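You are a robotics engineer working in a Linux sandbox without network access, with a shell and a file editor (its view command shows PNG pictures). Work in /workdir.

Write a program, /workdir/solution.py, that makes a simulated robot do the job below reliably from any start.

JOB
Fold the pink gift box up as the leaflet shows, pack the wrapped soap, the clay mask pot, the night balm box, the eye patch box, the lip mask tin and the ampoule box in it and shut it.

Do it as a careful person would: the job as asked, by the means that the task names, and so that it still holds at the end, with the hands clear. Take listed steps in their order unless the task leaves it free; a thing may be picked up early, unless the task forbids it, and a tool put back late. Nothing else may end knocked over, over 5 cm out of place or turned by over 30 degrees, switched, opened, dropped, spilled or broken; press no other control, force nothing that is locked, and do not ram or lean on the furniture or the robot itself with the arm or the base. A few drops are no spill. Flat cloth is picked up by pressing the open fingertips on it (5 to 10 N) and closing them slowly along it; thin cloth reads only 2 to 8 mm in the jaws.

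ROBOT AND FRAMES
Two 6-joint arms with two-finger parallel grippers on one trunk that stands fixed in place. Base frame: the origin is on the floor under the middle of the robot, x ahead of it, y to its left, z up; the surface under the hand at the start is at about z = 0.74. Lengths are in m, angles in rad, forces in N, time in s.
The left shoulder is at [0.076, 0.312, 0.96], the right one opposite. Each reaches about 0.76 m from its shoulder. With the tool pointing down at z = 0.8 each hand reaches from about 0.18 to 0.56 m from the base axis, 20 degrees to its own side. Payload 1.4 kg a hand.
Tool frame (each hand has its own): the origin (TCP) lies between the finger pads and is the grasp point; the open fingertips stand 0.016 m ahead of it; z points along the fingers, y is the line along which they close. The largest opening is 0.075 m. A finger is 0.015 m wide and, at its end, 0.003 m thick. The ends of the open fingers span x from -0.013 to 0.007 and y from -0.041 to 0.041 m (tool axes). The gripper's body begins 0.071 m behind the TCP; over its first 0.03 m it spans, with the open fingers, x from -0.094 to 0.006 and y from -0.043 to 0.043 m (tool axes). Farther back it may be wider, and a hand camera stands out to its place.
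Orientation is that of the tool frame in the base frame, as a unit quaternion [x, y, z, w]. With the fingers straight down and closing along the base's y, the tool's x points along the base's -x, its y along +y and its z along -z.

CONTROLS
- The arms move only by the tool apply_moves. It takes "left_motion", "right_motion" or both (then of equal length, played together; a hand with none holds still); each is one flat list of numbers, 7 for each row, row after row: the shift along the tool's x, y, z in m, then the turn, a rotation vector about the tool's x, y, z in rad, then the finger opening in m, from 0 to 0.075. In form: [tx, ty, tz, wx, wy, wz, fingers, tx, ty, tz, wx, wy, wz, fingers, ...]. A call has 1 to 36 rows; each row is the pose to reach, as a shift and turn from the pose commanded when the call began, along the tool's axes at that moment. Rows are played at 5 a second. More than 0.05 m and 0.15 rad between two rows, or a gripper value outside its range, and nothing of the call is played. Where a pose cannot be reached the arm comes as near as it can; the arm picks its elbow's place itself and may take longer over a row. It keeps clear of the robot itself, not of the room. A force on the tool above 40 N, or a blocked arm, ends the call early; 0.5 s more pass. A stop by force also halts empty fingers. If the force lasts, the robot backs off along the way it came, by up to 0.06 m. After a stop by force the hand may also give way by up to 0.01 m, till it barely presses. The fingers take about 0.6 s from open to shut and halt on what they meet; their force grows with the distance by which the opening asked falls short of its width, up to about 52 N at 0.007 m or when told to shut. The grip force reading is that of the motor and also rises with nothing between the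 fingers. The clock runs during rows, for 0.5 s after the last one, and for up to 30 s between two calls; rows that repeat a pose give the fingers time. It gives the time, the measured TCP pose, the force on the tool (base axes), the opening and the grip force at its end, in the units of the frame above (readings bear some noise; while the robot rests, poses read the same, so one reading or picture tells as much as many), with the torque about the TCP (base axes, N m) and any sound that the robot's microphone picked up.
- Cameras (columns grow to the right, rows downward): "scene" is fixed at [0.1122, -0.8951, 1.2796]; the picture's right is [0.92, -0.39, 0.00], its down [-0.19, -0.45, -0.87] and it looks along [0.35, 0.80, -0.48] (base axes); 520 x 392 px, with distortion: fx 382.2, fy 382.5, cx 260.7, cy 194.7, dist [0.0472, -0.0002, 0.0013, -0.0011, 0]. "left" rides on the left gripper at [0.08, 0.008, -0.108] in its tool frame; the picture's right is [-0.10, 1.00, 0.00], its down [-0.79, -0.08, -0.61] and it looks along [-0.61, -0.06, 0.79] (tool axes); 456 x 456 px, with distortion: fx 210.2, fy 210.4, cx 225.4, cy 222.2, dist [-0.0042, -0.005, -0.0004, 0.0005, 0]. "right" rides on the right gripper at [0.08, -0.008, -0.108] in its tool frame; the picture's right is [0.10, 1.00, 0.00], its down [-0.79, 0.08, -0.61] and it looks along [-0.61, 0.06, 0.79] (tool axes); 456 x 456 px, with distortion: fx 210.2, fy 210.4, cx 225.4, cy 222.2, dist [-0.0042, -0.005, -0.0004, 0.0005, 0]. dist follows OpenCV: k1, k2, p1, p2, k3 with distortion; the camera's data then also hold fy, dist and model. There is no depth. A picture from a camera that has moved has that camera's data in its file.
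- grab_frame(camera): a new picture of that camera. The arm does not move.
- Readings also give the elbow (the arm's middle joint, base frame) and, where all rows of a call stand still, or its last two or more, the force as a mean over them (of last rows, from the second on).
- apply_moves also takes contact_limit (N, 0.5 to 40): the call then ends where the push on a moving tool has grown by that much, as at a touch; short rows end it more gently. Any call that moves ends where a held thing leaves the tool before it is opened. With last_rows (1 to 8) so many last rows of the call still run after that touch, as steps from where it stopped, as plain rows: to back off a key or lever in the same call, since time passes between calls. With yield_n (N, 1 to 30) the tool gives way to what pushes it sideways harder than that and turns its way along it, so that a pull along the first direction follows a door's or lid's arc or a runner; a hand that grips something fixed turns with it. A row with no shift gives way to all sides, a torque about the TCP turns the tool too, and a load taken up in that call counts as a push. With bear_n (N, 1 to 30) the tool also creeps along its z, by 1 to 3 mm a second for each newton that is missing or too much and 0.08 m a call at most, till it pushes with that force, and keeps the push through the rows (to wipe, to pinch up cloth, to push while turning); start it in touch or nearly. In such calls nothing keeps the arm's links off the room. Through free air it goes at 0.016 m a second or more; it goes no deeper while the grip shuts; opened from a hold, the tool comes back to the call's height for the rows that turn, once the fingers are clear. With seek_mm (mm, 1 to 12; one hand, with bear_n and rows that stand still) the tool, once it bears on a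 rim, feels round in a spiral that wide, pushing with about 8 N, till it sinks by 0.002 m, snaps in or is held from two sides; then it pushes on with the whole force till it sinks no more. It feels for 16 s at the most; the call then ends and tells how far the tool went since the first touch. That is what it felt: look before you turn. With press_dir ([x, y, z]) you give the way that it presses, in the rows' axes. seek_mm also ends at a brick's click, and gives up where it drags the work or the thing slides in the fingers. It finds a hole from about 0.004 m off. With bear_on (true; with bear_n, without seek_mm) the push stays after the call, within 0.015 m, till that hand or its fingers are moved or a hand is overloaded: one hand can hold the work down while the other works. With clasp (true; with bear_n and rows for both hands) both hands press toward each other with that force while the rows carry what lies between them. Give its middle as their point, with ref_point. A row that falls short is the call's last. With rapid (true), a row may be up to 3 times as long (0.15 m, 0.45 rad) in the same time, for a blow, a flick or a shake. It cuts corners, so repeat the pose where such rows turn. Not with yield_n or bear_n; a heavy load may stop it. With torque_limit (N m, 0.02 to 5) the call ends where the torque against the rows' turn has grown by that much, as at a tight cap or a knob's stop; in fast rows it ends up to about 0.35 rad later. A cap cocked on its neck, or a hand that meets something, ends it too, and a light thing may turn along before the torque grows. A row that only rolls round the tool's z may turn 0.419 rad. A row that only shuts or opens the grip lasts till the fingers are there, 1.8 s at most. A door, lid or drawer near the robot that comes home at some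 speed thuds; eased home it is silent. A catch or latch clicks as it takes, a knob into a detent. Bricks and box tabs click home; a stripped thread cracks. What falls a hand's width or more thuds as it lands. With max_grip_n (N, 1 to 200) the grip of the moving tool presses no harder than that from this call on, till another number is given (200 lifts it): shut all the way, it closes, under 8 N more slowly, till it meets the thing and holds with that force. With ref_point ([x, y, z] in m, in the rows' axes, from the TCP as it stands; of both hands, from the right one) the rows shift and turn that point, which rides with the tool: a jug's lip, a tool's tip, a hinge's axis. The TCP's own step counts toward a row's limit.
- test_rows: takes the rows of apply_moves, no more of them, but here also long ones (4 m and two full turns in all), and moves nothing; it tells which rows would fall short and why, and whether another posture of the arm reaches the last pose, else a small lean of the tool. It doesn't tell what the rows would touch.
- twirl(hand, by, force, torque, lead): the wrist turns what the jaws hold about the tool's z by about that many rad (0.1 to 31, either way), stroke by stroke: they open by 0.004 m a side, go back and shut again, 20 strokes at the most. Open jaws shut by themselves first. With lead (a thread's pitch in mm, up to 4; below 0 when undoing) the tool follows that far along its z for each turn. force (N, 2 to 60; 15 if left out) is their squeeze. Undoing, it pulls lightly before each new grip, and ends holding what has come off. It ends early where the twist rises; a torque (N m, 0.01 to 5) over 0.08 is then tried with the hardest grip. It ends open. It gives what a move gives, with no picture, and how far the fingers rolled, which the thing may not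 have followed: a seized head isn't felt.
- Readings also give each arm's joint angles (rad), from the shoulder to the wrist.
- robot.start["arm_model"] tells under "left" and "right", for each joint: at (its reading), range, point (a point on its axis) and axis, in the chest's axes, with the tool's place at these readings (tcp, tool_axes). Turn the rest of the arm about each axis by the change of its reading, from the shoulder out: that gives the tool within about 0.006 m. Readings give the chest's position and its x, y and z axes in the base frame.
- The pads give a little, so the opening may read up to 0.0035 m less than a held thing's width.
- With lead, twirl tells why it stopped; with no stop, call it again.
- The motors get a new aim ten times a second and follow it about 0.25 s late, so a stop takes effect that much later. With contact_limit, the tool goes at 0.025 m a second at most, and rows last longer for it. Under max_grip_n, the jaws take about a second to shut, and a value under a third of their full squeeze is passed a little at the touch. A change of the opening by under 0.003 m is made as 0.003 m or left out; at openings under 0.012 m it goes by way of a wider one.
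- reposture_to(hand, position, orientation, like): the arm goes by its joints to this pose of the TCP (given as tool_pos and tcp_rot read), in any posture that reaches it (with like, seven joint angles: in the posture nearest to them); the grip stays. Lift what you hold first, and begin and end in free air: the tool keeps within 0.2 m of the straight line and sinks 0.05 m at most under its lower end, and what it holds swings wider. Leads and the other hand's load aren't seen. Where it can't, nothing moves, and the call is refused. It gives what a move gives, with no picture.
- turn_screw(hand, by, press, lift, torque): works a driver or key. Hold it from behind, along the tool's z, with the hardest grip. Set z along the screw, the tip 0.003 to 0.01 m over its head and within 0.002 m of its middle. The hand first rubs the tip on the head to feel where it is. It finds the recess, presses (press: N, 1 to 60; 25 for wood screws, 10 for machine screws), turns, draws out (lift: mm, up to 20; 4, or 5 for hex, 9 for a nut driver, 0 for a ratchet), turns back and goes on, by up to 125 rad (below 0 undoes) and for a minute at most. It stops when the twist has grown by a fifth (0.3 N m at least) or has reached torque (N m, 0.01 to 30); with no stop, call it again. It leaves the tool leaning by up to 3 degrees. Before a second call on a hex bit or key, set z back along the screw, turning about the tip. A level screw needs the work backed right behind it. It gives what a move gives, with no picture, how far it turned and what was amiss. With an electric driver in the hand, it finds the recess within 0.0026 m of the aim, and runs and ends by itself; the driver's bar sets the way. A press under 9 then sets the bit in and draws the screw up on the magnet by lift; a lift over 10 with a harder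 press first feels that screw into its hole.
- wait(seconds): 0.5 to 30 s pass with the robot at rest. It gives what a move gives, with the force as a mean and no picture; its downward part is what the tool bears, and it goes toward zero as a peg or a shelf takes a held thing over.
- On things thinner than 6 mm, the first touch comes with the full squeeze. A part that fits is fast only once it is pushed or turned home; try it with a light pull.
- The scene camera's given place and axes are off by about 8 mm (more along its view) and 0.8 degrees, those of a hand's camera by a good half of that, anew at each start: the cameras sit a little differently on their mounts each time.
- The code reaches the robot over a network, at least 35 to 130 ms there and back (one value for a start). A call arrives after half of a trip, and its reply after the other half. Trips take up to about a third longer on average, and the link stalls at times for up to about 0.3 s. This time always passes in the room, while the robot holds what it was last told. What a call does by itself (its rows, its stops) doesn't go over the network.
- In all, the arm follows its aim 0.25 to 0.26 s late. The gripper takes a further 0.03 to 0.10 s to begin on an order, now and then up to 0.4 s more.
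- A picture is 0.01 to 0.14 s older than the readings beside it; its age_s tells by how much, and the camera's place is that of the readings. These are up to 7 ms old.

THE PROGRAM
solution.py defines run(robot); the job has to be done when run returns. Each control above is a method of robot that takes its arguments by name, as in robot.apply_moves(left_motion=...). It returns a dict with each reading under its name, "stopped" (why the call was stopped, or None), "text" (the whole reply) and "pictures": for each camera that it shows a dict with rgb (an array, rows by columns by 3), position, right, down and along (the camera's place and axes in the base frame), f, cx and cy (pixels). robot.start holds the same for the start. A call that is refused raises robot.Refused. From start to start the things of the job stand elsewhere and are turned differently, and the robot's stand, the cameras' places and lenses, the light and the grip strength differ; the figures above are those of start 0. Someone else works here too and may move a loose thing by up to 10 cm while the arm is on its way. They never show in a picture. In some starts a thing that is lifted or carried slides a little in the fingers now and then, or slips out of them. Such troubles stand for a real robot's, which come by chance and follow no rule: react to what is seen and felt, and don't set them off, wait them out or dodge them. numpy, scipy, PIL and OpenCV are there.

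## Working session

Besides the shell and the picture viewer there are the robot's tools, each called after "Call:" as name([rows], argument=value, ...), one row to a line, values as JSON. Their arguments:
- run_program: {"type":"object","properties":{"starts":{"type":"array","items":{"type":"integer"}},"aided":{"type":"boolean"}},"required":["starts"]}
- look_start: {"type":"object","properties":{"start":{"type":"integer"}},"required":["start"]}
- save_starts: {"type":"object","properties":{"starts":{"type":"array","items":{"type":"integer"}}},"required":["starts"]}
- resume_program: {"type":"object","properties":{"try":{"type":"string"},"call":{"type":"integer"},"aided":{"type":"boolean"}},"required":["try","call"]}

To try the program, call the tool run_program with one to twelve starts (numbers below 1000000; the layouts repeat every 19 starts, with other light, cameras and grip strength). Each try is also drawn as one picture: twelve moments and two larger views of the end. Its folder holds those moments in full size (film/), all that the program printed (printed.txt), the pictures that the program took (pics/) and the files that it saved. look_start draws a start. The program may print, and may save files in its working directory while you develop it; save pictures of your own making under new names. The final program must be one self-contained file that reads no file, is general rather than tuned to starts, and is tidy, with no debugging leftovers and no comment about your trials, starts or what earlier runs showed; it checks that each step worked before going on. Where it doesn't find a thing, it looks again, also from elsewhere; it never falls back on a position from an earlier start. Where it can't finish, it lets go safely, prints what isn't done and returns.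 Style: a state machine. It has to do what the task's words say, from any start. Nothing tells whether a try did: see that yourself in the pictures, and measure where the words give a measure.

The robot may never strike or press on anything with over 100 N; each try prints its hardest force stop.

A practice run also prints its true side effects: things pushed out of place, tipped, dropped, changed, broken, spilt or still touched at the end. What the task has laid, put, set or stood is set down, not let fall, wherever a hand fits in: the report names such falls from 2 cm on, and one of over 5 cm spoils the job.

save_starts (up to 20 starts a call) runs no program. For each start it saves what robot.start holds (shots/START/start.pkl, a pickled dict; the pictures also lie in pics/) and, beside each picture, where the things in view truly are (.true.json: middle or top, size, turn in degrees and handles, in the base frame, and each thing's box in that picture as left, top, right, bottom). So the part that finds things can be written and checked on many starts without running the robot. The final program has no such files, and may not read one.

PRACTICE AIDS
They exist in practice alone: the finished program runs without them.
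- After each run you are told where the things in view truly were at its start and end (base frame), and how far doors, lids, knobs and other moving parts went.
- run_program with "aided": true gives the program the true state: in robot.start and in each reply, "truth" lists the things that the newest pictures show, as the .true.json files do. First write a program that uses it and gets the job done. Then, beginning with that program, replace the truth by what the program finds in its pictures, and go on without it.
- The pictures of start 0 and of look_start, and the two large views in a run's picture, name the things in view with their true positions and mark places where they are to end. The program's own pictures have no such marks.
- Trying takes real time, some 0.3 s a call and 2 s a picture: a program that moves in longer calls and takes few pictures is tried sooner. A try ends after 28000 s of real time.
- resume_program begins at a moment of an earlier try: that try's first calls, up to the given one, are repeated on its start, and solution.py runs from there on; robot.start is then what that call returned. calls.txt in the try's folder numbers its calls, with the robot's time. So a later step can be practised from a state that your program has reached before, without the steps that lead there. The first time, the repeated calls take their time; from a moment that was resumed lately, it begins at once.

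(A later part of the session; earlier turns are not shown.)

```bash
cd /workdir; cat dev/y.sh; cat dev/x_dev.py; echo ------; sed -n '/^def main/,$p' runs/047_start5/solution.py; echo ------; sed -n '/^def main/,$p' runs/051_start5/solution.py; echo -----; sed -n '/^def main/,$p' runs/052_start5/solution.py
```

```text
#!/bin/bash
# usage: y.sh < experiment  (all tidy parts + harness + main(rig))
cd /workdir; cat dev/p[1-9]*_*.py dev/x_dev.py - > solution.py; python3 -m py_compile solution.py


# ---- development harness
import pickle, os, copy, time
np.set_printoptions(linewidth=220,suppress=True,precision=3)
INRUN='runs' in os.getcwd()
LOG=open('log.txt','w') if INRUN else None
ST=int(os.getcwd().split('start')[-1].split('_')[0]) if INRUN else 0
NAMES={'right side':'near','left side':'far','front wall':'front','wall top':'top','inner wall':'inner','back wall':'back','lid':'lid','lid flap':'flap','right lid wing':'near wing','left lid wing':'far wing','right front ear':'near front ear','left front ear':'far front ear','right back ear':'near back ear','left back ear':'far back ear'}
class D:
    n=0; log={}; T={}; fresh=[]; tag=''
def say(*a): print(f'#{D.n}',*a,file=LOG,flush=True)
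_call=Rig.call
def _note(rig,r):
    if r.get('truth'): D.fresh=[t['name'].replace('pink gift box ','') for t in r['truth']]
    for t in r.get('truth') or []: D.T[t['name'].replace('pink gift box ','')]=t
    D.log[D.n]=dict(last={k:v for k,v in rig.reading.items() if k not in('pictures','truth','arm_model')},T=dict(D.T),fresh=list(D.fresh),pics=dict(r.get('pictures') or {}),tag=D.tag,aim={h:a.aim for h,a in rig.arms.items()},mem={'tag':D.tag})
def _logged(rig,name,**kw):
    r=_call(rig,name,**kw); D.n+=1; _note(rig,r)
    if name!='grab_frame':
        import inspect
        who=[f.function for f in inspect.stack(0)[1:7] if f.function not in('play','move','call','main','run','<module>')][:2]
        for h in HANDS:
            if h+'_motion' in kw: st(rig.arms[h],'  '+'<'.join(who))
    if name=='apply_moves' and 'out of reach' in r['text']: say('SHORT',[x for x in r['text'].split('\n') if 'out of reach' in x][0][55:])
    if r.get('stopped'): say('STOP',r['stopped'][:110])
    for k,v in r.items():
        if v and ('sound' in k or 'hear' in k): say('SOUND',v)
    return r
Rig.call=_logged
def truebox():
    b=D.T['pink gift box']; return Box(b['centre'][0],b['centre'][1],np.radians((b['yaw']+360)%360-180),{v:np.radians(D.T[k]['now']) for k,v in NAMES.items() if k in D.T})
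def short(n): return ''.join(w[0] if i or ' ' in n else w for i,w in enumerate(n.split()))
def truth():
    if 'pink gift box' not in D.T: return ''
    b=D.T['pink gift box']
    return f"[{b['centre'][0]*1000:.0f} {b['centre'][1]*1000:.0f} {(b['centre'][2]-0.741)*1000:.0f} y{(b['yaw']+360)%360-180:.0f} t{b['tilt']}] "+' '.join(f"{short(v)}={D.T[k]['now']:.0f}" for k,v in NAMES.items() if k in D.fresh and abs(D.T[k]['now'])>0.7)
def st(arm,tag=''):
    T=arm.tool(); say(tag,arm.hand[0],'tip',((carry(T,TIP)-[0,0,TABLE])*1000).round().astype(int),'err',((carry(T,TIP)-carry(arm.goal,TIP))*1000).round().astype(int),f"w {arm.get('gripper_width')*1000:.1f} g {arm.get('grip_force'):.0f} F",np.round(arm.get('force')).astype(int),truth())
def snap(rig,extra=None):
    """remember the program's state at this call, for resuming"""
    robot=rig.robot; rig.robot=None; D.log[D.n]['state']=pickle.dumps((rig,extra)); rig.robot=robot; say('SNAP')
def run(robot):
    extra=None
    if globals().get('RESUME'):
        L=pickle.load(open(f'/workdir/runs/{RESUME[0]}/log.pkl','rb')); D.n=RESUME[1]; e=L[D.n]; D.T=dict(e['T']); D.fresh=e['fresh']
        D.log={0:L[0],D.n:e}; rig,extra=Unpick(L[RESUME[-1]]['state']); rig.robot=robot
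        if len(RESUME)>2:
            rig.reading=dict(e['last']); b=truebox(); c=carry(b.frame(),[0,-0.002,0]); E=rig.estimate; E.place(Box(c[0],c[1],b.yaw),0.003)
            for k,v in NAMES.items():
                if k in D.T: E.assume(v,np.radians(D.T[k]['now']),0.03)
            for h,a in rig.arms.items():
                a.resume(); a.aim=e['aim'][h]; a.width=a.get('gripper_width')
    else:
        rig=Rig(robot); _note(rig,robot.start); D.log[0]['start']={k:v for k,v in robot.start.items() if k!='pictures'}
    try: main(rig) if extra is None else main(rig,extra)
    except Trouble as e: say('TROUBLE',e)
    finally: pickle.dump(D.log,open('log.pkl','wb'))
import io
class _P(pickle.Pickler):
    def persistent_id(s,o): return o.__name__ if isinstance(o,type) and globals().get(o.__name__) is o and o.__module__==__name__ else None
class _U(pickle.Unpickler):
    def persistent_load(s,i): return globals()[i]
def Pick(o):
    f=io.BytesIO(); _P(f).dump(o); return f.getvalue()
def Unpick(b): return _U(io.BytesIO(b)).load()
def snap(rig,extra=None):
    robot=rig.robot; rig.robot=None; D.log[D.n]['state']=Pick((rig,extra)); rig.robot=robot; say('SNAP')
def lean(heading,tilt,roll=0):
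    h=np.radians(heading); t=np.radians(tilt); d=np.array([np.cos(h),np.sin(h),0])
    return axes(d*np.sin(t)-UP*np.cos(t),-d*np.cos(t)-UP*np.sin(t))@turn(UP,np.radians(roll))

XE=[.235,.28,.25,.2,.238,.229,.198,.226,.34,.24,.308,.244,.247,.25,.238,.34,.244,.247,.177]
XL=[.623,.668,.65,.6,.65,.62,.59,.62,.76,.638,.73,.614,.67,.7,.63,.705,.656,.63,.583]
ITEMS=['wrapped soap','clay mask pot','night balm box','eye patch box','lip mask tin','ampoule box']
def stub_room(rig):
    import json,glob
    T={}
    for f in glob.glob(f'/workdir/shots/{ST%19}/pics/*.true.json'):
        d=json.load(open(f)); d=d if isinstance(d,list) else d.get('things',d)
        for t in d: T[t['name']]=t
    x,y=GRID[...,0],GRID[...,1]; b=rig.box
    table=(x>XE[ST%19])&(y>b.y-0.45); things=(x>XL[ST%19])|(x<0.17)
    for n in ITEMS:
        if n in T: things|=np.hypot(x-T[n]['centre'][0],y-T[n]['centre'][1])<0.065
    rig.room=Room(table,things)
def begin(rig):
    v=View(rig.robot.start['pictures']['scene']); rig.estimate.find(v); rig.estimate.update([v]); stub_room(rig); rig.look(rig.right)
_update=Estimate.update
def _logged_update(E,views,groups=()):
    before=Pick((E,[(v.camera,v.given,v.pivot,v.gain,v.free>0) for v in views],list(groups))); t=time.time()
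    mean0,cov0=E.mean.copy(),E.cov.copy()
    ok=_update(E,views,groups); D.log[D.n].setdefault('updates',[]).append(before); o=''
    if 'pink gift box' in D.T:
        b=truebox(); c=carry(E.box.frame(),[0,0.002,0]); o=f"err {np.array([(c[0]-b.x)*1000,(c[1]-b.y)*1000,np.degrees(E.mean[2]-b.yaw)]).round(1)} "
        o+=' '.join(f"{short(v)} {E.angle(v):.0f}/{D.T[k]['now']:.0f}{'' if k in D.fresh else '?'}" if k in D.T else f"{short(v)} {E.angle(v):.0f}/-" for k,v in NAMES.items() if abs(E.angle(v))>2.5 or abs(D.T.get(k,{}).get('now',0))>2.5)
    bad=False
    if 'pink gift box' in D.T and D.n>0:
        wrong=[v for k,v in NAMES.items() if k in D.fresh and v not in('top','inner') and abs(E.angle(v)-D.T[k]['now'])>10]
        bad=not ok or wrong or np.hypot(c[0]-b.x,c[1]-b.y)>0.013 or ('inner wall' in D.fresh and abs(E.angle('top')+E.angle('inner')-np.degrees(b.folds['top']+b.folds['inner']))>14)
    say('LOOK','BAD' if bad else 'good',ok,f'{E.agreement:.2f} at {E.mean[0]:.3f} {E.mean[1]:.3f} {np.degrees(E.mean[2]):.0f}',o,f'{time.time()-t:.1f}s')
    if bad and CHEAT:
        E.mean,E.cov=mean0,cov0
        c=carry(b.frame(),[0,-0.002,0]); E.place(Box(c[0],c[1],b.yaw),0.003)
        for k,v in NAMES.items():
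            if k in D.fresh: E.assume(v,np.radians(D.T[k]['now']),0.03)
        return True
    return ok
CHEAT=True
Estimate.update=_logged_update
def tv(*names):
    inv={v:k for k,v in NAMES.items()}
    return ' '.join(f"{short(n)}={D.T[inv[n]]['now']:.1f}{'' if inv[n] in D.fresh else '?'}" for n in names if inv[n] in D.T)
def local(arm):
    return (carry(inverse(truebox().frame()),carry(arm.tool(),TIP))*1000+[0,2,0]).round().astype(int)
------
def main(rig,extra):
    def show(arm): say('S',local(arm),f"w {arm.get('gripper_width')*1000:.0f}/{arm.width*1000:.0f} g {arm.get('grip_force'):.0f}",np.round(arm.get('force')),tv('front','top','inner','near','far','near front ear','far front ear'))
    pins=lambda: rig.holds([('floor',-0.055)])
    if extra!=2:
        arm=held_stroke(rig,'inner',lambda box,side,lean,pitch:Scoop(Crease(box,'inner',side*(0.012+0.0005*pitch)),raised(rig,'inner'),168,side,lean,pitch),kinds_of((15,7),(0,12,-12,24,-24)),pins())
        rig.estimate.disturb(0.01); rig.estimate.loosen(0.1,'top')
        rig.look(arm,(0,0.08),[choices(4,inner=(10,110))])
        snap(rig,1)
        arm=held_stroke(rig,'inner',Lift,kinds_of((25,15),(0,12,-12,24,-24)),pins())
        rig.estimate.disturb(0.01); rig.estimate.loosen(0.1,'top','near','far')
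        rig.look(arm,(0,0.08),[choices(6,front=(0,60),inner=(50,100))])
        if rig.estimate.angle('front')<20: return
    way,hold=rig.station([Way(arm,Tuck(rig.model,*k).poses(),c,kind=k) for k,c in kinds_of((45,),(0,12,-12,24,-24)).items() for arm in rig.arms.values()],pins(),[[0,0,0]])
    if extra!=2: snap(rig,2)
    rig.pin(hold,16); arm=way.arm; S=Tuck(rig.box,*way.kind); say(way.kind)
    R=S.approach(); rig.join(arm,*R[0]); arm.move(R[1],step=0.02,hold=1); arm.settle(0.002); show(arm)
    arm.move(*S.raising(0.005),hold=1); show(arm)
    for off in (0.005,0.003,0.001,-0.001):
        for b in (85,100,115,130,145,160,180):
            arm.move(S.tucking(b,off),step=0.008,max_grip_n=20); show(arm)
            if arm.get('gripper_width')>arm.width+0.009: break
        else: break
        arm.move(S.tucking(90,off),S.tucking(70,off),step=0.008); show(arm)
    else: return
    arm.move(width=0,hold=3,max_grip_n=40); show(arm)
    snap(rig,3)
    for k in range(3):
        arm.move(shifted(arm.goal,-0.004*UP),hold=1); show(arm)
    arm.move(width=arm.get('gripper_width')+0.03,hold=2,max_grip_n=200); show(arm)
    arm.move(shifted(arm.goal,0.06*UP)); show(arm)
    rig.unpin(hold)
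    rig.face(rig.right,carry(rig.box.frame(),[0,0.05,0])); rig.picture('right'); snap(rig,1)
------
def main(rig,extra):
    def show(arm): say('S',local(arm),f"w {rig.left.get('gripper_width')*1000:.1f} g {rig.left.get('grip_force'):.0f}",np.round(arm.get('force')),np.round(rig.left.get('force')),tv('front','top','inner','near','far','near front ear','far front ear'))
    L,R=rig.left,rig.right; side=-1
    best=None
    for ul,pitch in itertools.product((-0.06,-0.03,0.03,0.06),(0,25,-25,40,-40)):
        C=Crease(rig.box,'front',ul); TL=tool_at(C.point-0.0024*C.out+0.024*UP,C.grip(90,side,pitch))
        if not L.reaches(TL,0.005): continue
        PS=[];K=[]
        for u in (-0.075,-0.05,0.05,0.075):
            if abs(u-ul)<0.06: continue
            for d,t in itertools.product(range(0,360,15),TIPS):
                PS.append(tool_at(carry(rig.box.frame(),[u,0.0715,0.056]),upright(d,*t))); K.append((u,d,t))
        PS=np.array(PS); g=arms_apart(L.kin.balls([TL]),R.kin.balls(PS[:,None]))
        sc=np.where(R.reaches(PS,0.005),np.minimum(g,0.03)-0.0004*np.array([math.hypot(*k[2]) for k in K])-0.0002*abs(pitch),-9); k=np.argmax(sc)
        if best is None or sc[k]>best[0]: best=(sc[k],g[k],ul,pitch,K[k],TL,PS[k])
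    say(best[:5]); TL,TR=best[5:]
    L.move(width=0.014,hold=1,max_grip_n=200); L.move(TL,step=0.015,hold=1); L.settle(0.002); L.move(width=0,hold=3,max_grip_n=10); show(L)
    R.lift_off(); R.move(shifted(R.goal,0.09*UP)); say(R.gap(R.route(shifted(TR,0.04*UP))),R.kin.solve(TR),R.joints()); rig.join(R,shifted(TR,0.04*UP),0.0); R.move(shifted(TR,0.008*UP),hold=1); R.settle(); show(R)
    snap(rig,1)
    pt=carry(TR,TIP)
    for F in (5,10,15,20,25,30,35):
        R.move(R.pressing(TR,pt,F*UP),step=0.005,hold=2); show(R)
    L.move(width=0.012,hold=2,max_grip_n=200); show(R)
    L.move(width=0.0,hold=3,max_grip_n=10); show(R)
    R.lift_off(); show(R)
    L.move(width=0.04,hold=2,max_grip_n=200); show(L)
    L.move(shifted(L.goal,0.06*UP)); show(L)
    snap(rig,1)
-----
def main(rig,extra):
    E=rig.estimate
    for n in ('front','top','inner','near','far','near front ear','far front ear'): E.assume(n,np.radians(89.5),0.01)
    E.disturb(0.005)
    rig.let_go()
    rig.look(rig.right,(0,-0.1))
    for name in ('far wing','near wing'):
        fold_flat(rig,name,82,68,-0.015*PANELS[name].axis[1],(0,-0.2)); snap(rig,1)
    fold_flat(rig,'flap',82,68,0,(0,-0.22)); snap(rig,1)
```

```bash
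cd /workdir; cat runs/052_start5/log.txt | head -80 | cut -c1-220; ls runs/052_start5; ls runs | tail -20
```

```text
#414   back_out<let_go l tip [318 -83  86] err [-2  4  1] w 60.2 g 0 F [-1  1 -2] [381 -155 0 y0 t0] near=89 far=89 front=90 top=86 inner=93 nfe=90 ffe=90 nbe=79 fbe=78
#415   back_out<let_go l tip [292 -54 134] err [ 2 -1  1] w 60.2 g 0 F [ 2 -5  0] [381 -155 0 y0 t0] near=89 far=89 front=90 top=86 inner=93 nfe=90 ffe=90 nbe=79 fbe=78
#416   back_out<let_go r tip [420 -88  57] err [0 1 1] w 19.9 g 0 F [-3 -1  0] [381 -155 0 y0 t0] near=89 far=89 front=90 top=86 inner=93 nfe=90 ffe=90 nbe=79 fbe=78
#417   back_out<let_go r tip [423 -86 104] err [ 3  2 -2] w 19.9 g 0 F [ 0  0 -2] [381 -155 0 y0 t0] near=89 far=89 front=90 top=86 inner=93 nfe=90 ffe=90 nbe=79 fbe=78
#418   back_out<let_go r tip [423 -86 154] err [ 3  3 -2] w 19.9 g 0 F [ 0  1 -1] [381 -155 0 y0 t0] near=89 far=89 front=90 top=86 inner=93 nfe=90 ffe=90 nbe=79 fbe=78
#419   travel<let_go l tip [261 382 214] err [ 1  2 14] w 75.0 g 0 F [3 1 1] [381 -155 0 y0 t0] near=89 far=89 front=90 top=86 inner=93 nfe=90 ffe=90 nbe=79 fbe=78
#420   travel<let_go r tip [ 260 -380  203] err [0 0 3] w 74.5 g 0 F [4 0 2] [381 -155 0 y0 t0] near=89 nfe=90 nbe=79 fbe=78
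#421   travel<reach r tip [ 373 -281  143] err [-2 -1  3] w 74.5 g 0 F [-2 -1  1] [381 -155 0 y0 t0] near=89 far=89 top=86 nbe=79 fbe=78
#423 LOOK good True 0.53 at 0.385 -0.161 -1 err [ 3.6 -4.2 -0.7] near 90/89 far 90/89 front 90/90? top 90/86? inner 90/93? nfe 90/90? ffe 90/90? nbe 78/79 fbe 78/78 0.2s
#424   travel<reach r tip [ 489 -378   74] err [-1  0  4] w 74.5 g 0 F [-6  0  0] [381 -155 0 y0 t0] far=89 nbe=79 fbe=78
#425   touch<stroke r tip [ 489 -380   17] err [-1 -2  6] w 74.5 g 0 F [0 0 2] [381 -155 0 y0 t0] far=89 nbe=79 fbe=78
#426   settle<touch r tip [ 489 -379   11] err [-1 -1  0] w 74.5 g 0 F [-5  0  2] [381 -155 0 y0 t0] far=89 nbe=79 fbe=78
#427   touch<stroke r tip [ 490 -379    2] err [0 0 1] w 74.5 g 0 F [-1  0  3] [381 -155 0 y0 t0] far=89 nbe=79 fbe=78
#428   touch<stroke r tip [ 490 -379    2] err [ 0 -1  3] w 74.5 g 0 F [0 0 6] [381 -155 0 y0 t0] far=89 nbe=79 fbe=78
#429   touch<stroke r tip [ 490 -381    2] err [ 0 -2  5] w 74.5 g 0 F [-2  1  8] [381 -155 0 y0 t0] far=89 nbe=79 fbe=78
#430   touch<stroke r tip [ 490 -381    1] err [ 0 -3  6] w 74.2 g 0 F [-6  2 11] [381 -155 0 y0 t0] far=89 nbe=79 fbe=78
#431   press<bite r tip [ 488 -379   -1] err [  8 -21  20] w 74.2 g 0 F [ 1  0 19] [381 -155 0 y0 t0] far=89 nbe=79 fbe=78
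#432   bite<stroke r tip [ 489 -379   -2] err [  9 -20  18] w 63.0 g 9 F [ 4  0 20] [384 -156 0 y0 t0] far=89 nbe=79 fbe=78
#433   press<stroke r tip [ 490 -378    1] err [ 11 -21  20] w 58.8 g 13 F [ 3 -1 21] [384 -156 0 y0 t0] far=89 fw=9 nbe=79 fbe=78
#434   press<stroke r tip [ 486 -378    6] err [ 22 -21  22] w 44.8 g 0 F [-1  0 22] [384 -156 0 y0 t0] far=89 fw=1 nbe=79 fbe=78
#435   press<stroke r tip [ 480 -377    9] err [ 35 -19  30] w 40.9 g 0 F [-2 -1 19] [384 -156 0 y0 t0] far=89 fw=1 nbe=79 fbe=78
#436   press<stroke r tip [ 498 -378   21] err [18 -9 18] w 74.5 g 0 F [-4  0 13] [384 -156 0 y0 t0] far=89 fw=1 nbe=79 fbe=78
#437   stroke<claw_up r tip [ 516 -379   84] err [12 -1  4] w 75.0 g 0 F [-5 -1  0] [384 -155 0 y0 t0] far=89 fw=1 nbe=79 fbe=78
#438   rise<reach r tip [ 507 -379   99] err [ 2 -1 -1] w 75.0 g 0 F [ 1  0 -2] [384 -155 0 y0 t0] far=89 fw=1 nbe=79 fbe=78
#439   travel<reach r tip [ 404 -352  141] err [ 1 -2  1] w 75.0 g 0 F [ 5 -1  0] [384 -155 0 y0 t0] far=89 fw=1 nbe=79 fbe=78
#441 LOOK good True 0.55 at 0.387 -0.163 -1 err [ 2.6 -5.6 -0.7] near 91/89? far 91/89 front 90/90? top 90/86? inner 90/93? fw 3/1 nfe 89/90? ffe 90/90? nbe 78/79 fbe 78/78 0.4s
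#442   travel<reach r tip [ 489 -372   75] err [-2 -3  4] w 75.0 g 0 F [-7  1  0] [384 -155 0 y0 t0] far=89 fw=1 nbe=79 fbe=78
#443   touch<stroke r tip [ 491 -372   17] err [-1 -3  5] w 75.0 g 0 F [0 0 2] [384 -155 0 y0 t0] far=89 fw=1 nbe=79 fbe=78
#444   settle<touch r tip [ 492 -370   14] err [ 1 -1  2] w 75.0 g 0 F [-1  0  2] [384 -155 0 y0 t0] far=89 fw=1 nbe=79 fbe=78
#445   settle<touch r tip [ 492 -370   12] err [ 0 -1  0] w 75.0 g 0 F [0 0 2] [384 -155 0 y0 t0] far=89 fw=1 nbe=79 fbe=78
#446   touch<stroke r tip [ 491 -369    2] err [-1 -1  0] w 75.0 g 0 F [0 1 2] [384 -155 0 y0 t0] far=89 fw=1 nbe=79 fbe=78
#447   touch<stroke r tip [ 492 -370    2] err [ 0 -1  1] w 75.0 g 0 F [-5  0  6] [384 -155 0 y0 t0] far=89 fw=1 nbe=79 fbe=78
#448   touch<stroke r tip [ 492 -370    1] err [ 0 -1  3] w 74.8 g 0 F [-7  0  9] [384 -155 0 y0 t0] far=89 fw=1 nbe=79 fbe=78
#449   press<bite r tip [ 490 -371    0] err [  8 -12  14] w 74.8 g 0 F [ 0  0 17] [384 -155 0 y0 t0] far=89 fw=1 nbe=79 fbe=78
#450   bite<stroke r tip [ 491 -371   -2] err [  9 -12  13] w 63.6 g 14 F [ 4 -1 19] [386 -156 0 y0 t0] far=89 fw=1 nbe=79 fbe=78
#451   press<stroke r tip [ 494 -372    2] err [ 12 -12  14] w 58.5 g 12 F [ 2 -1 22] [386 -156 0 y0 t0] far=89 fw=10 nbe=79 fbe=78
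#452   press<stroke r tip [ 490 -372    7] err [ 25 -11  18] w 56.0 g 7 F [ 0  2 21] [386 -156 0 y0 t0] far=89 fw=27 nbe=79 fbe=78
#453   press<stroke r tip [ 484 -372   11] err [ 40 -11  26] w 42.0 g 0 F [ 2  0 14] [385 -155 0 y0 t0] far=89 fw=16 nbe=79 fbe=78
#454   press<stroke r tip [ 501 -371   21] err [19 -4 15] w 74.5 g 0 F [-5  2 15] [385 -155 0 y0 t0] far=89 fw=16 nbe=79 fbe=78
#455   stroke<claw_up r tip [ 521 -374   85] err [13 -3  5] w 75.0 g 0 F [-6  1  0] [384 -155 0 y-1 t0] far=89 fw=16 nbe=79 fbe=78
#456   rise<reach r tip [ 511 -373  100] err [ 4 -1  0] w 75.0 g 0 F [ 0  0 -2] [384 -155 0 y-1 t0] far=89 fw=16 nbe=79 fbe=78
#457   travel<reach r tip [ 406 -356  142] err [-2  0  2] w 75.0 g 0 F [ 0  0 -1] [384 -155 0 y-1 t0] far=89 fw=16 nbe=79 fbe=78
#459 LOOK good True 0.53 at 0.388 -0.162 -1 err [ 4.1 -4.6  0.1] near 91/89? far 91/89 front 90/90? top 89/86? inner 90/93? fw 20/16 nfe 89/90? ffe 90/90? nbe 78/79 fbe 78/78 0.4s
#460   travel<reach r tip [ 386 -162   85] err [-2  0  3] w 75.0 g 0 F [-2 -1  1] [384 -155 0 y-1 t0] near=89 far=89 front=90 top=86 inner=93 nfe=90 ffe=90 nbe=79
#461   touch<bear r tip [ 387 -163   17] err [-1 -1  4] w 75.0 g 0 F [0 0 2] [384 -155 0 y-1 t0] near=89 far=89 front=90 top=86 inner=93 nfe=90 ffe=90 nbe=79
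#462   settle<touch r tip [ 388 -162   13] err [0 0 0] w 75.0 g 0 F [0 0 2] [384 -155 0 y-1 t0] near=89 far=89 front=90 top=86 inner=93 nfe=90 ffe=90 fbe=78
#463   touch<bear r tip [ 387 -162    2] err [-2 -1  0] w 75.0 g 0 F [-2 -1  2] [384 -155 0 y-1 t0] near=89 far=89 front=90 top=86 inner=93 nfe=90 ffe=90
#464   touch<bear r tip [ 387 -162    1] err [-1 -1  1] w 75.0 g 0 F [-4 -1  4] [384 -155 0 y-1 t0] near=89 far=89 front=90 top=86 inner=93 nfe=90 ffe=90
#465   touch<bear r tip [ 387 -162    1] err [-1 -1  2] w 75.0 g 0 F [-3 -2  8] [384 -155 0 y-1 t0] near=89 far=89 front=90 top=86 inner=93 nfe=90 ffe=90
#466   bear<pin r tip [ 387 -163    0] err [-1  2  5] w 75.0 g 0 F [ 4  0 15] [384 -155 0 y-1 t0] near=89 far=89 front=90 top=86 inner=93 nfe=90 ffe=90
#467   slide<station r tip [ 356 -189   -1] err [20 15  2] w 75.0 g 0 F [ 8  6 24] [361 -174 0 y3 t0] near=89 far=89 front=90 top=86 inner=93 nfe=90 nbe=79
#468   slide<station r tip [ 299 -228    1] err [4 6 2] w 75.0 g 0 F [4 3 5] [300 -210 0 y10 t0] near=89 far=89 front=90 top=86 inner=93 nbe=79 fbe=78
#469   slide<station r tip [ 300 -228    1] err [5 6 2] w 75.0 g 0 F [-4  0  2] [300 -210 0 y10 t0] near=89 far=89 front=90 top=86 inner=93 nbe=79 fbe=78
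#470   slide<station r tip [ 301 -226    1] err [6 8 2] w 75.0 g 0 F [-4  0  4] [300 -210 0 y10 t0] near=89 far=89 front=90 top=86 inner=93 nbe=79 fbe=78
#471   slide<station r tip [ 302 -226    1] err [7 8 2] w 75.0 g 0 F [-3 -1  7] [301 -210 0 y10 t0] near=89 far=89 front=90 top=86 inner=93 nbe=79 fbe=78
#472   lift_off<slide r tip [ 302 -227   15] err [ 0 -1  0] w 75.0 g 0 F [ 2 -1 -3] [301 -210 0 y10 t0] near=89 far=89 front=90 top=86 inner=93 nbe=79 fbe=78
#473   rise<reach r tip [ 306 -226   99] err [ 3  0 -1] w 75.0 g 0 F [ 0  1 -2] [301 -210 0 y10 t0] near=89 far=89 front=90 top=86 inner=93 ffe=90 nbe=79 fbe=78
#474   travel<reach r tip [ 336 -217  140] err [ 0 -2  0] w 75.0 g 0 F [ 0  0 -3] [301 -210 0 y10 t0] far=89 front=90 top=86 inner=93 nfe=90 ffe=90 nbe=79 fbe=78
#476 LOOK good True 0.47 at 0.304 -0.215 10 err [ 2.3 -2.7  0.1] near 91/89 far 91/89 front 89/90 top 90/86 inner 90/93 fw 19/16? nfe 90/90 ffe 90/90? nbe 78/79 fbe 77/78 0.2s
#477   travel<reach r tip [ 463 -401   92] err [2 1 5] w 44.0 g 0 F [-8  2 -1] [301 -210 0 y10 t0] far=89 fw=16 nbe=79 fbe=78
#478   take<swing_up r tip [ 464 -399   45] err [0 0 6] w 44.0 g 0 F [0 0 2] [301 -210 0 y10 t0] far=89 fw=16 nbe=79 fbe=78
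#479   settle<take r tip [ 465 -398   40] err [0 0 2] w 44.0 g 0 F [-1 -1  2] [301 -210 0 y10 t0] far=89 fw=16 nbe=79 fbe=78
#480   settle<take r tip [ 465 -399   39] err [1 0 0] w 44.0 g 0 F [0 0 2] [301 -210 0 y10 t0] far=89 fw=16 nbe=79 fbe=78
#481   take<swing_up r tip [ 461 -401   13] err [0 1 1] w 44.0 g 0 F [0 0 2] [301 -210 0 y10 t0] far=89 fw=16 nbe=79 fbe=78
#482   take<swing_up r tip [ 467 -400    7] err [-2  0  3] w 13.4 g 8 F [-6  1  5] [302 -211 0 y11 t0] far=89 fw=13 nbe=79 fbe=78
#483   take<swing_up r tip [ 467 -401    7] err [-2  0  3] w 13.4 g 8 F [-5  1  5] [302 -211 0 y11 t0] far=89 fw=13 nbe=79 fbe=78
#484   swing<swing_up r tip [ 407 -415   23] err [ 1 -3 -2] w 0.8 g 51 F [ 1 -1  4] [312 -209 0 y10 t0] far=89 fw=145 nbe=79 fbe=78
#485   swing<swing_up r tip [ 456 -406   40] err [18  0  4] w 0.8 g 50 F [ 2 -2 12] [322 -213 0 y11 t0] far=89 fw=85 nbe=79 fbe=78
#486   swing<swing_up r tip [ 441 -407   34] err [ 3  0 -1] w 39.8 g 0 F [0 0 1] [321 -212 0 y11 t0] far=89 fw=77 nbe=79 fbe=78
#487   swing<swing_up r tip [ 450 -406   69] err [ 5  0 -6] w 39.8 g 0 F [ 0  0 -3] [321 -212 0 y11 t0] far=89 fw=76 nbe=79 fbe=78
#488   rise<reach r tip [ 447 -405   94] err [ 3  0 -6] w 39.8 g 0 F [ 0  0 -1] [321 -212 0 y11 t0] far=89 fw=76 nbe=79 fbe=78
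#489   travel<reach r tip [ 357 -424  143] err [-2 -1  3] w 75.0 g 0 F [ 5 -2  0] [321 -212 0 y11 t0] near=89 fw=76 nbe=79 fbe=78
#491 LOOK good True 0.54 at 0.322 -0.222 11 err [ 0.4 -8.1 -0.4] near 91/89 far 92/89? front 89/90? top 90/86? inner 90/93? fw 77/76 nfe 90/90? ffe 90/90? nbe 79/79 fbe 77/78 0.8s
#491 SNAP
#492   travel<reach r tip [ 319 -222   83] err [-3  0  2] w 75.0 g 0 F [4 0 0] [321 -212 0 y11 t0] near=89 far=89 front=90 top=86 inner=93 nfe=90 nbe=79 fbe=78
#493   touch<bear r tip [ 319 -223   16] err [-2 -1  4] w 75.0 g 0 F [0 0 2] [321 -212 0 y11 t0] near=89 far=89 front=90 top=86 inner=93 nfe=90 nbe=79
#494   settle<touch r tip [ 321 -222   13] err [-1  0  0] w 75.0 g 0 F [-4 -1  2] [321 -212 0 y11 t0] near=89 far=89 front=90 top=86 inner=93 nfe=90 nbe=79
#495   touch<bear r tip [ 321 -223    3] err [-1  0  1] w 75.0 g 0 F [0 0 2] [321 -212 0 y11 t0] near=89 far=89 front=90 top=86 inner=93 nfe=90 nbe=79
#496   touch<bear r tip [ 322 -222    1] err [0 0 0] w 75.0 g 0 F [0 0 2] [321 -212 0 y11 t0] near=89 far=89 front=90 top=86 inner=93 nfe=90 nbe=79
#497   touch<bear r tip [ 322 -222    0] err [1 0 2] w 75.0 g 0 F [-4 -1  8] [321 -212 0 y11 t0] near=89 far=89 front=90 top=86 inner=93 nfe=90 nbe=79
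calls.txt
film
film.png
log.pkl
log.txt
pics
printed.txt
solution.py
036_start0
037_start0
038_start0
039_start0
039_start5
039_start9
040_start5
041_start0
041_start9
042_start5
043_start5
044_start5
045_start5
046_start5
047_start5
048_start5
049_start5
050_start5
051_start5
052_start5
```

```bash
cd /workdir; sed -n '80,175p' runs/052_start5/log.txt | grep -E "bite|press|LOOK" | cut -c1-130 | head -60; cat start0/pics/000_scene.true.json 2>/dev/null | head -c 300; ls start0 start0/pics shots/0/pics
```

```text
#507 LOOK good True 0.58 at 0.335 -0.218 10 err [ 1.2 -3.6  0.4] near 91/89 far 91/89 front 89/90 top 90/86 inner 90/93 fw 77/76? 
#520 LOOK good True 0.57 at 0.334 -0.218 10 err [ 1.1 -3.6  0.3] near 92/89 far 91/89 front 89/90 top 90/86 inner 90/93 fw 77/76? 
#534 LOOK good True 0.56 at 0.334 -0.218 10 err [ 1.1 -3.8  0.4] near 92/89 far 91/89 front 89/90 top 90/86 inner 90/93 fw 77/76? 
#548 LOOK good True 0.57 at 0.334 -0.217 10 err [ 0.8 -3.5  0.4] near 92/89 far 91/89 front 89/90 top 90/86 inner 90/93 fw 77/76? 
#561 LOOK good True 0.57 at 0.334 -0.217 10 err [ 0.5 -3.3  0.4] near 92/89 far 91/89 front 89/90 top 90/86 inner 90/93 fw 77/76? 
#574 LOOK good True 0.56 at 0.334 -0.217 10 err [ 1.7 -3.4  0.4] near 92/89 far 91/89 front 89/90 top 90/86 inner 90/93 fw 77/76? 
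#587 LOOK good True 0.57 at 0.334 -0.217 10 err [ 1.6 -3.3  0.4] near 92/89 far 91/89 front 89/90 top 90/86 inner 90/93 fw 77/76? 
#600 LOOK good True 0.57 at 0.334 -0.218 10 err [ 1.7 -3.6  0.4] near 92/89 far 91/89 front 89/90 top 90/86 inner 90/93 fw 77/76? 
shots/0/pics:
000_left.json
000_left.png
000_left.true.json
000_right.json
000_right.png
000_right.true.json
000_scene.json
000_scene.png
000_scene.true.json

start0:
pics

start0/pics:
000_left.json
000_left.png
000_right.json
000_right.png
000_scene.json
000_scene.png
```

View /workdir/runs/052_start5/film.png

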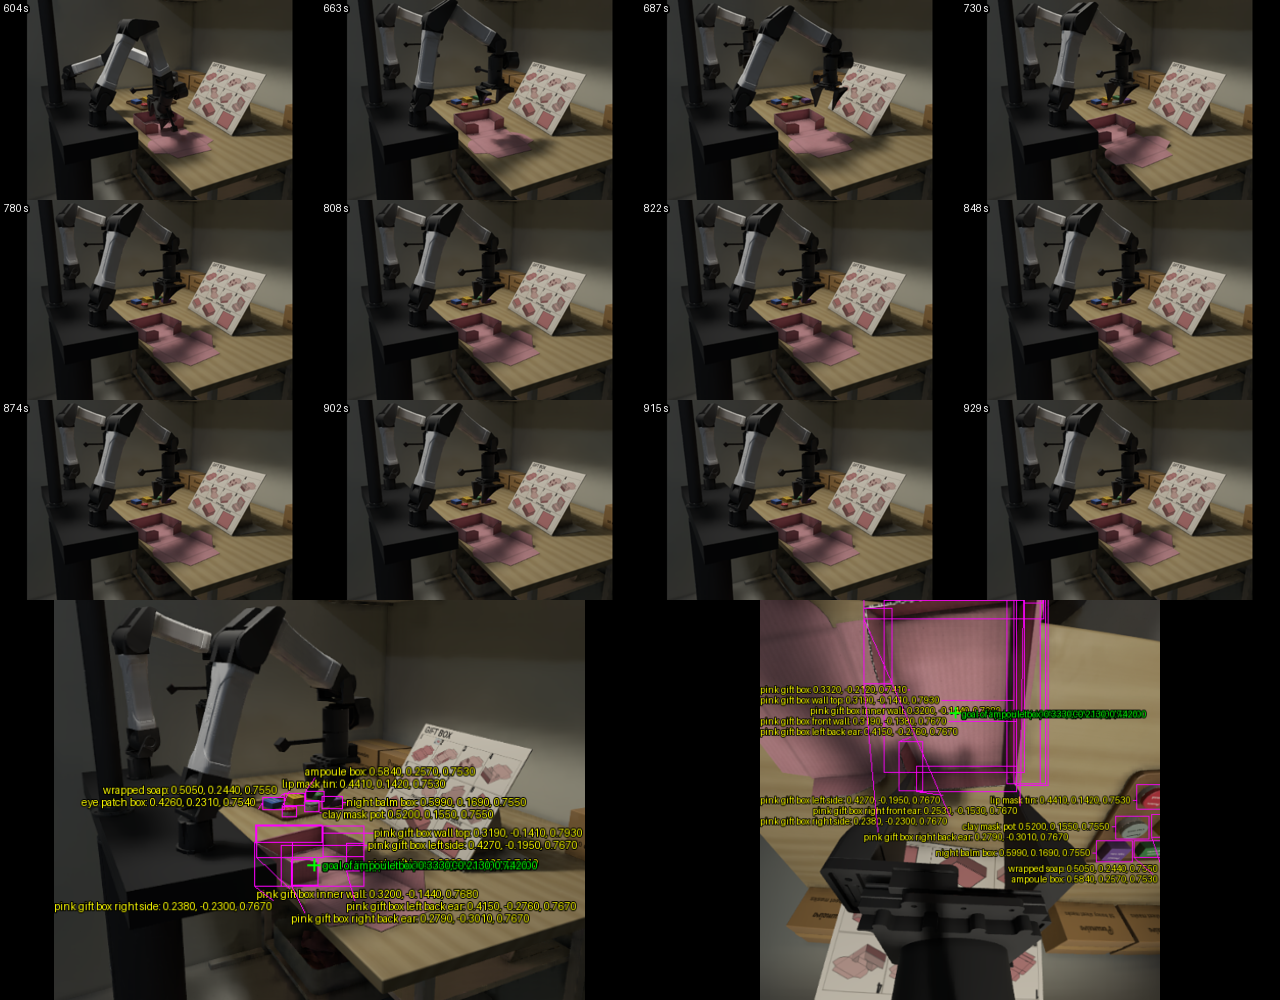

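```bash
cd /workdir; sed -n '80,125p' runs/052_start5/log.txt | cut -c1-110; tail -5 runs/052_start5/log.txt | cut -c1-150
```

```text
#497   touch<bear r tip [ 322 -222    0] err [1 0 2] w 75.0 g 0 F [-4 -1  8] [321 -212 0 y11 t0] near=89 far=8
#498   bear<pin r tip [ 322 -223    0] err [0 2 3] w 75.0 g 0 F [ 3  2 15] [321 -212 0 y11 t0] near=89 far=89 
#499   slide<station r tip [ 347 -222    0] err [-14   1   2] w 75.0 g 0 F [-4  0  8] [333 -212 0 y10 t0] near
#500   slide<station r tip [ 346 -222    0] err [-15   1   2] w 75.0 g 0 F [ 3  2 10] [333 -212 0 y10 t0] near
#501   slide<station r tip [ 345 -221    0] err [-15   2   2] w 75.0 g 0 F [ 2  0 14] [333 -212 0 y10 t0] near
#502   slide<station r tip [ 345 -222    0] err [-15   1   2] w 75.0 g 0 F [ 3  1 14] [333 -212 0 y10 t0] near
#503   lift_off<slide r tip [ 346 -222   15] err [0 0 0] w 75.0 g 0 F [ 1  0 -3] [333 -212 0 y10 t0] near=89 f
#504   rise<reach r tip [ 350 -220   99] err [ 5  1 -1] w 75.0 g 0 F [ 0 -1 -2] [333 -212 0 y10 t0] near=89 fa
#505   travel<reach r tip [ 362 -223  141] err [ 1 -1  1] w 75.0 g 0 F [-7 -2  0] [333 -212 0 y10 t0] near=89 
#507 LOOK good True 0.58 at 0.335 -0.218 10 err [ 1.2 -3.6  0.4] near 91/89 far 91/89 front 89/90 top 90/86 in
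#508   travel<reach r tip [ 332 -221   83] err [-2 -4  2] w 75.0 g 0 F [ 2  0 -1] [333 -212 0 y10 t0] near=89 
#509   touch<bear r tip [ 332 -221   15] err [-3 -3  3] w 75.0 g 0 F [ 0 -1  2] [333 -212 0 y10 t0] near=89 fa
#510   settle<touch r tip [ 335 -219   13] err [ 0 -1  1] w 75.0 g 0 F [-4 -1  0] [333 -212 0 y10 t0] near=89 
#511   touch<bear r tip [ 336 -219    4] err [ 1 -1  1] w 75.0 g 0 F [0 0 2] [333 -212 0 y10 t0] near=89 far=8
#512   touch<bear r tip [ 335 -219    2] err [ 1 -1  2] w 75.0 g 0 F [-1  0  3] [333 -212 0 y10 t0] near=89 fa
#513   touch<bear r tip [ 335 -219    1] err [ 1 -1  3] w 74.8 g 0 F [-3 -2  7] [333 -212 0 y10 t0] near=89 fa
#514   bear<pin r tip [ 335 -219    1] err [0 2 4] w 74.8 g 0 F [ 4 -1 11] [333 -212 0 y10 t0] near=89 far=89 
#515   slide<station r tip [ 339 -218    1] err [4 1 3] w 74.8 g 0 F [ 0 -3 12] [333 -212 0 y10 t0] near=89 fa
#516   lift_off<slide r tip [ 339 -219   15] err [0 0 0] w 75.0 g 0 F [ 1  0 -3] [333 -212 0 y10 t0] near=89 f
#517   rise<reach r tip [ 344 -217   99] err [ 5  1 -1] w 75.0 g 0 F [ 0  0 -1] [333 -212 0 y10 t0] near=89 fa
#518   travel<reach r tip [ 360 -218  142] err [1 0 2] w 75.0 g 0 F [-5  0 -2] [333 -212 0 y10 t0] near=89 far
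#520 LOOK good True 0.57 at 0.334 -0.218 10 err [ 1.1 -3.6  0.3] near 92/89 far 91/89 front 89/90 top 90/86 in
#521   travel<reach r tip [ 332 -220   84] err [-2 -3  2] w 75.0 g 0 F [2 1 1] [333 -212 0 y10 t0] near=89 far
#522   touch<bear r tip [ 332 -220   16] err [-2 -3  4] w 75.0 g 0 F [0 0 2] [333 -212 0 y10 t0] near=89 far=8
#523   settle<touch r tip [ 334 -219   13] err [-1 -1  0] w 75.0 g 0 F [-5 -1  2] [333 -212 0 y10 t0] near=89 
#524   touch<bear r tip [ 335 -219    4] err [ 1 -1  1] w 75.0 g 0 F [ 1 -1  2] [333 -212 0 y10 t0] near=89 fa
#525   touch<bear r tip [ 336 -219    1] err [ 1 -1  1] w 75.0 g 0 F [-2  0  3] [333 -212 0 y10 t0] near=89 fa
#526   touch<bear r tip [ 336 -218    1] err [ 1 -1  2] w 74.8 g 0 F [-1 -1  7] [333 -212 0 y10 t0] near=89 fa
#527   touch<bear r tip [ 335 -218    0] err [ 1 -1  4] w 74.8 g 0 F [ 0 -2 13] [333 -212 0 y10 t0] near=89 fa
#528   bear<pin r tip [ 335 -219    0] err [0 2 4] w 74.5 g 0 F [ 0 -3 14] [333 -212 0 y10 t0] near=89 far=89 
#529   slide<station r tip [ 339 -218    0] err [4 2 3] w 74.5 g 0 F [ 5 -2 12] [333 -212 0 y10 t0] near=89 fa
#530   lift_off<slide r tip [ 339 -219   15] err [ 0 -1  0] w 75.0 g 0 F [ 0  0 -3] [333 -212 0 y10 t0] near=8
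#531   rise<reach r tip [ 344 -218   98] err [ 5  1 -2] w 75.0 g 0 F [ 0 -1 -3] [333 -212 0 y10 t0] near=89 fa
#532   travel<reach r tip [ 360 -216  142] err [2 1 2] w 75.0 g 0 F [-5  0  0] [333 -212 0 y10 t0] near=89 far
#534 LOOK good True 0.56 at 0.334 -0.218 10 err [ 1.1 -3.8  0.4] near 92/89 far 91/89 front 89/90 top 90/86 in
#535   travel<reach r tip [ 332 -221   84] err [-3 -3  2] w 75.0 g 0 F [ 4  1 -1] [333 -212 0 y10 t0] near=89 
#536   touch<bear r tip [ 333 -221   15] err [-2 -3  3] w 75.0 g 0 F [0 0 3] [333 -212 0 y10 t0] near=89 far=8
#537   settle<touch r tip [ 333 -219   12] err [-1 -1  0] w 75.0 g 0 F [-4 -1  2] [333 -212 0 y10 t0] near=89 
#538   touch<bear r tip [ 335 -218    3] err [ 1 -1  1] w 75.0 g 0 F [ 1 -1  3] [333 -212 0 y10 t0] near=89 fa
#539   touch<bear r tip [ 335 -219    2] err [ 0 -1  1] w 75.0 g 0 F [0 0 2] [333 -212 0 y10 t0] near=89 far=8
#540   touch<bear r tip [ 335 -218    1] err [1 0 2] w 74.8 g 0 F [-4 -1  7] [333 -212 0 y10 t0] near=89 far=8
#541   touch<bear r tip [ 335 -218    0] err [0 0 4] w 74.8 g 0 F [-3 -2 12] [333 -212 0 y10 t0] near=89 far=8
#542   bear<pin r tip [ 335 -219    0] err [0 2 4] w 74.8 g 0 F [ 4 -3 12] [333 -212 0 y10 t0] near=89 far=89 
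#543   slide<station r tip [ 339 -218    1] err [4 2 3] w 74.8 g 0 F [ 0 -2  9] [333 -212 0 y10 t0] near=89 fa
#544   lift_off<slide r tip [ 340 -219   16] err [ 1 -1  0] w 75.0 g 0 F [ 1 -1 -2] [333 -212 0 y10 t0] near=8
#545   rise<reach r tip [ 343 -216   99] err [ 5  2 -1] w 75.0 g 0 F [ 0 -1 -2] [333 -212 0 y10 t0] near=89 fa
#649   lift_off<slide r tip [ 339 -217   15] err [1 0 0] w 75.0 g 0 F [ 2  0 -2] [332 -212 0 y10 t0] near=89 far=89 front=90 top=86 inner=93 nfe=90 fb
#650   rise<reach r tip [ 343 -215   98] err [ 5  1 -2] w 75.0 g 0 F [ 1 -1 -2] [332 -212 0 y10 t0] near=89 far=89 front=90 top=86 inner=93 nfe=90 nbe
#651   travel<reach r tip [ 359 -215  141] err [2 1 1] w 75.0 g 0 F [-5  0 -2] [332 -212 0 y10 t0] near=89 far=89 front=90 top=86 inner=93 nfe=90 nbe=
#653 LOOK good True 0.57 at 0.334 -0.217 10 err [ 1.6 -3.4  0.4] near 92/89 far 91/89 front 89/90 top 90/86 inner 90/93 fw 76/76? nfe 90/90 ffe 90/90?
#653 TROUBLE there is no room to bring the near wing panel within reach
```

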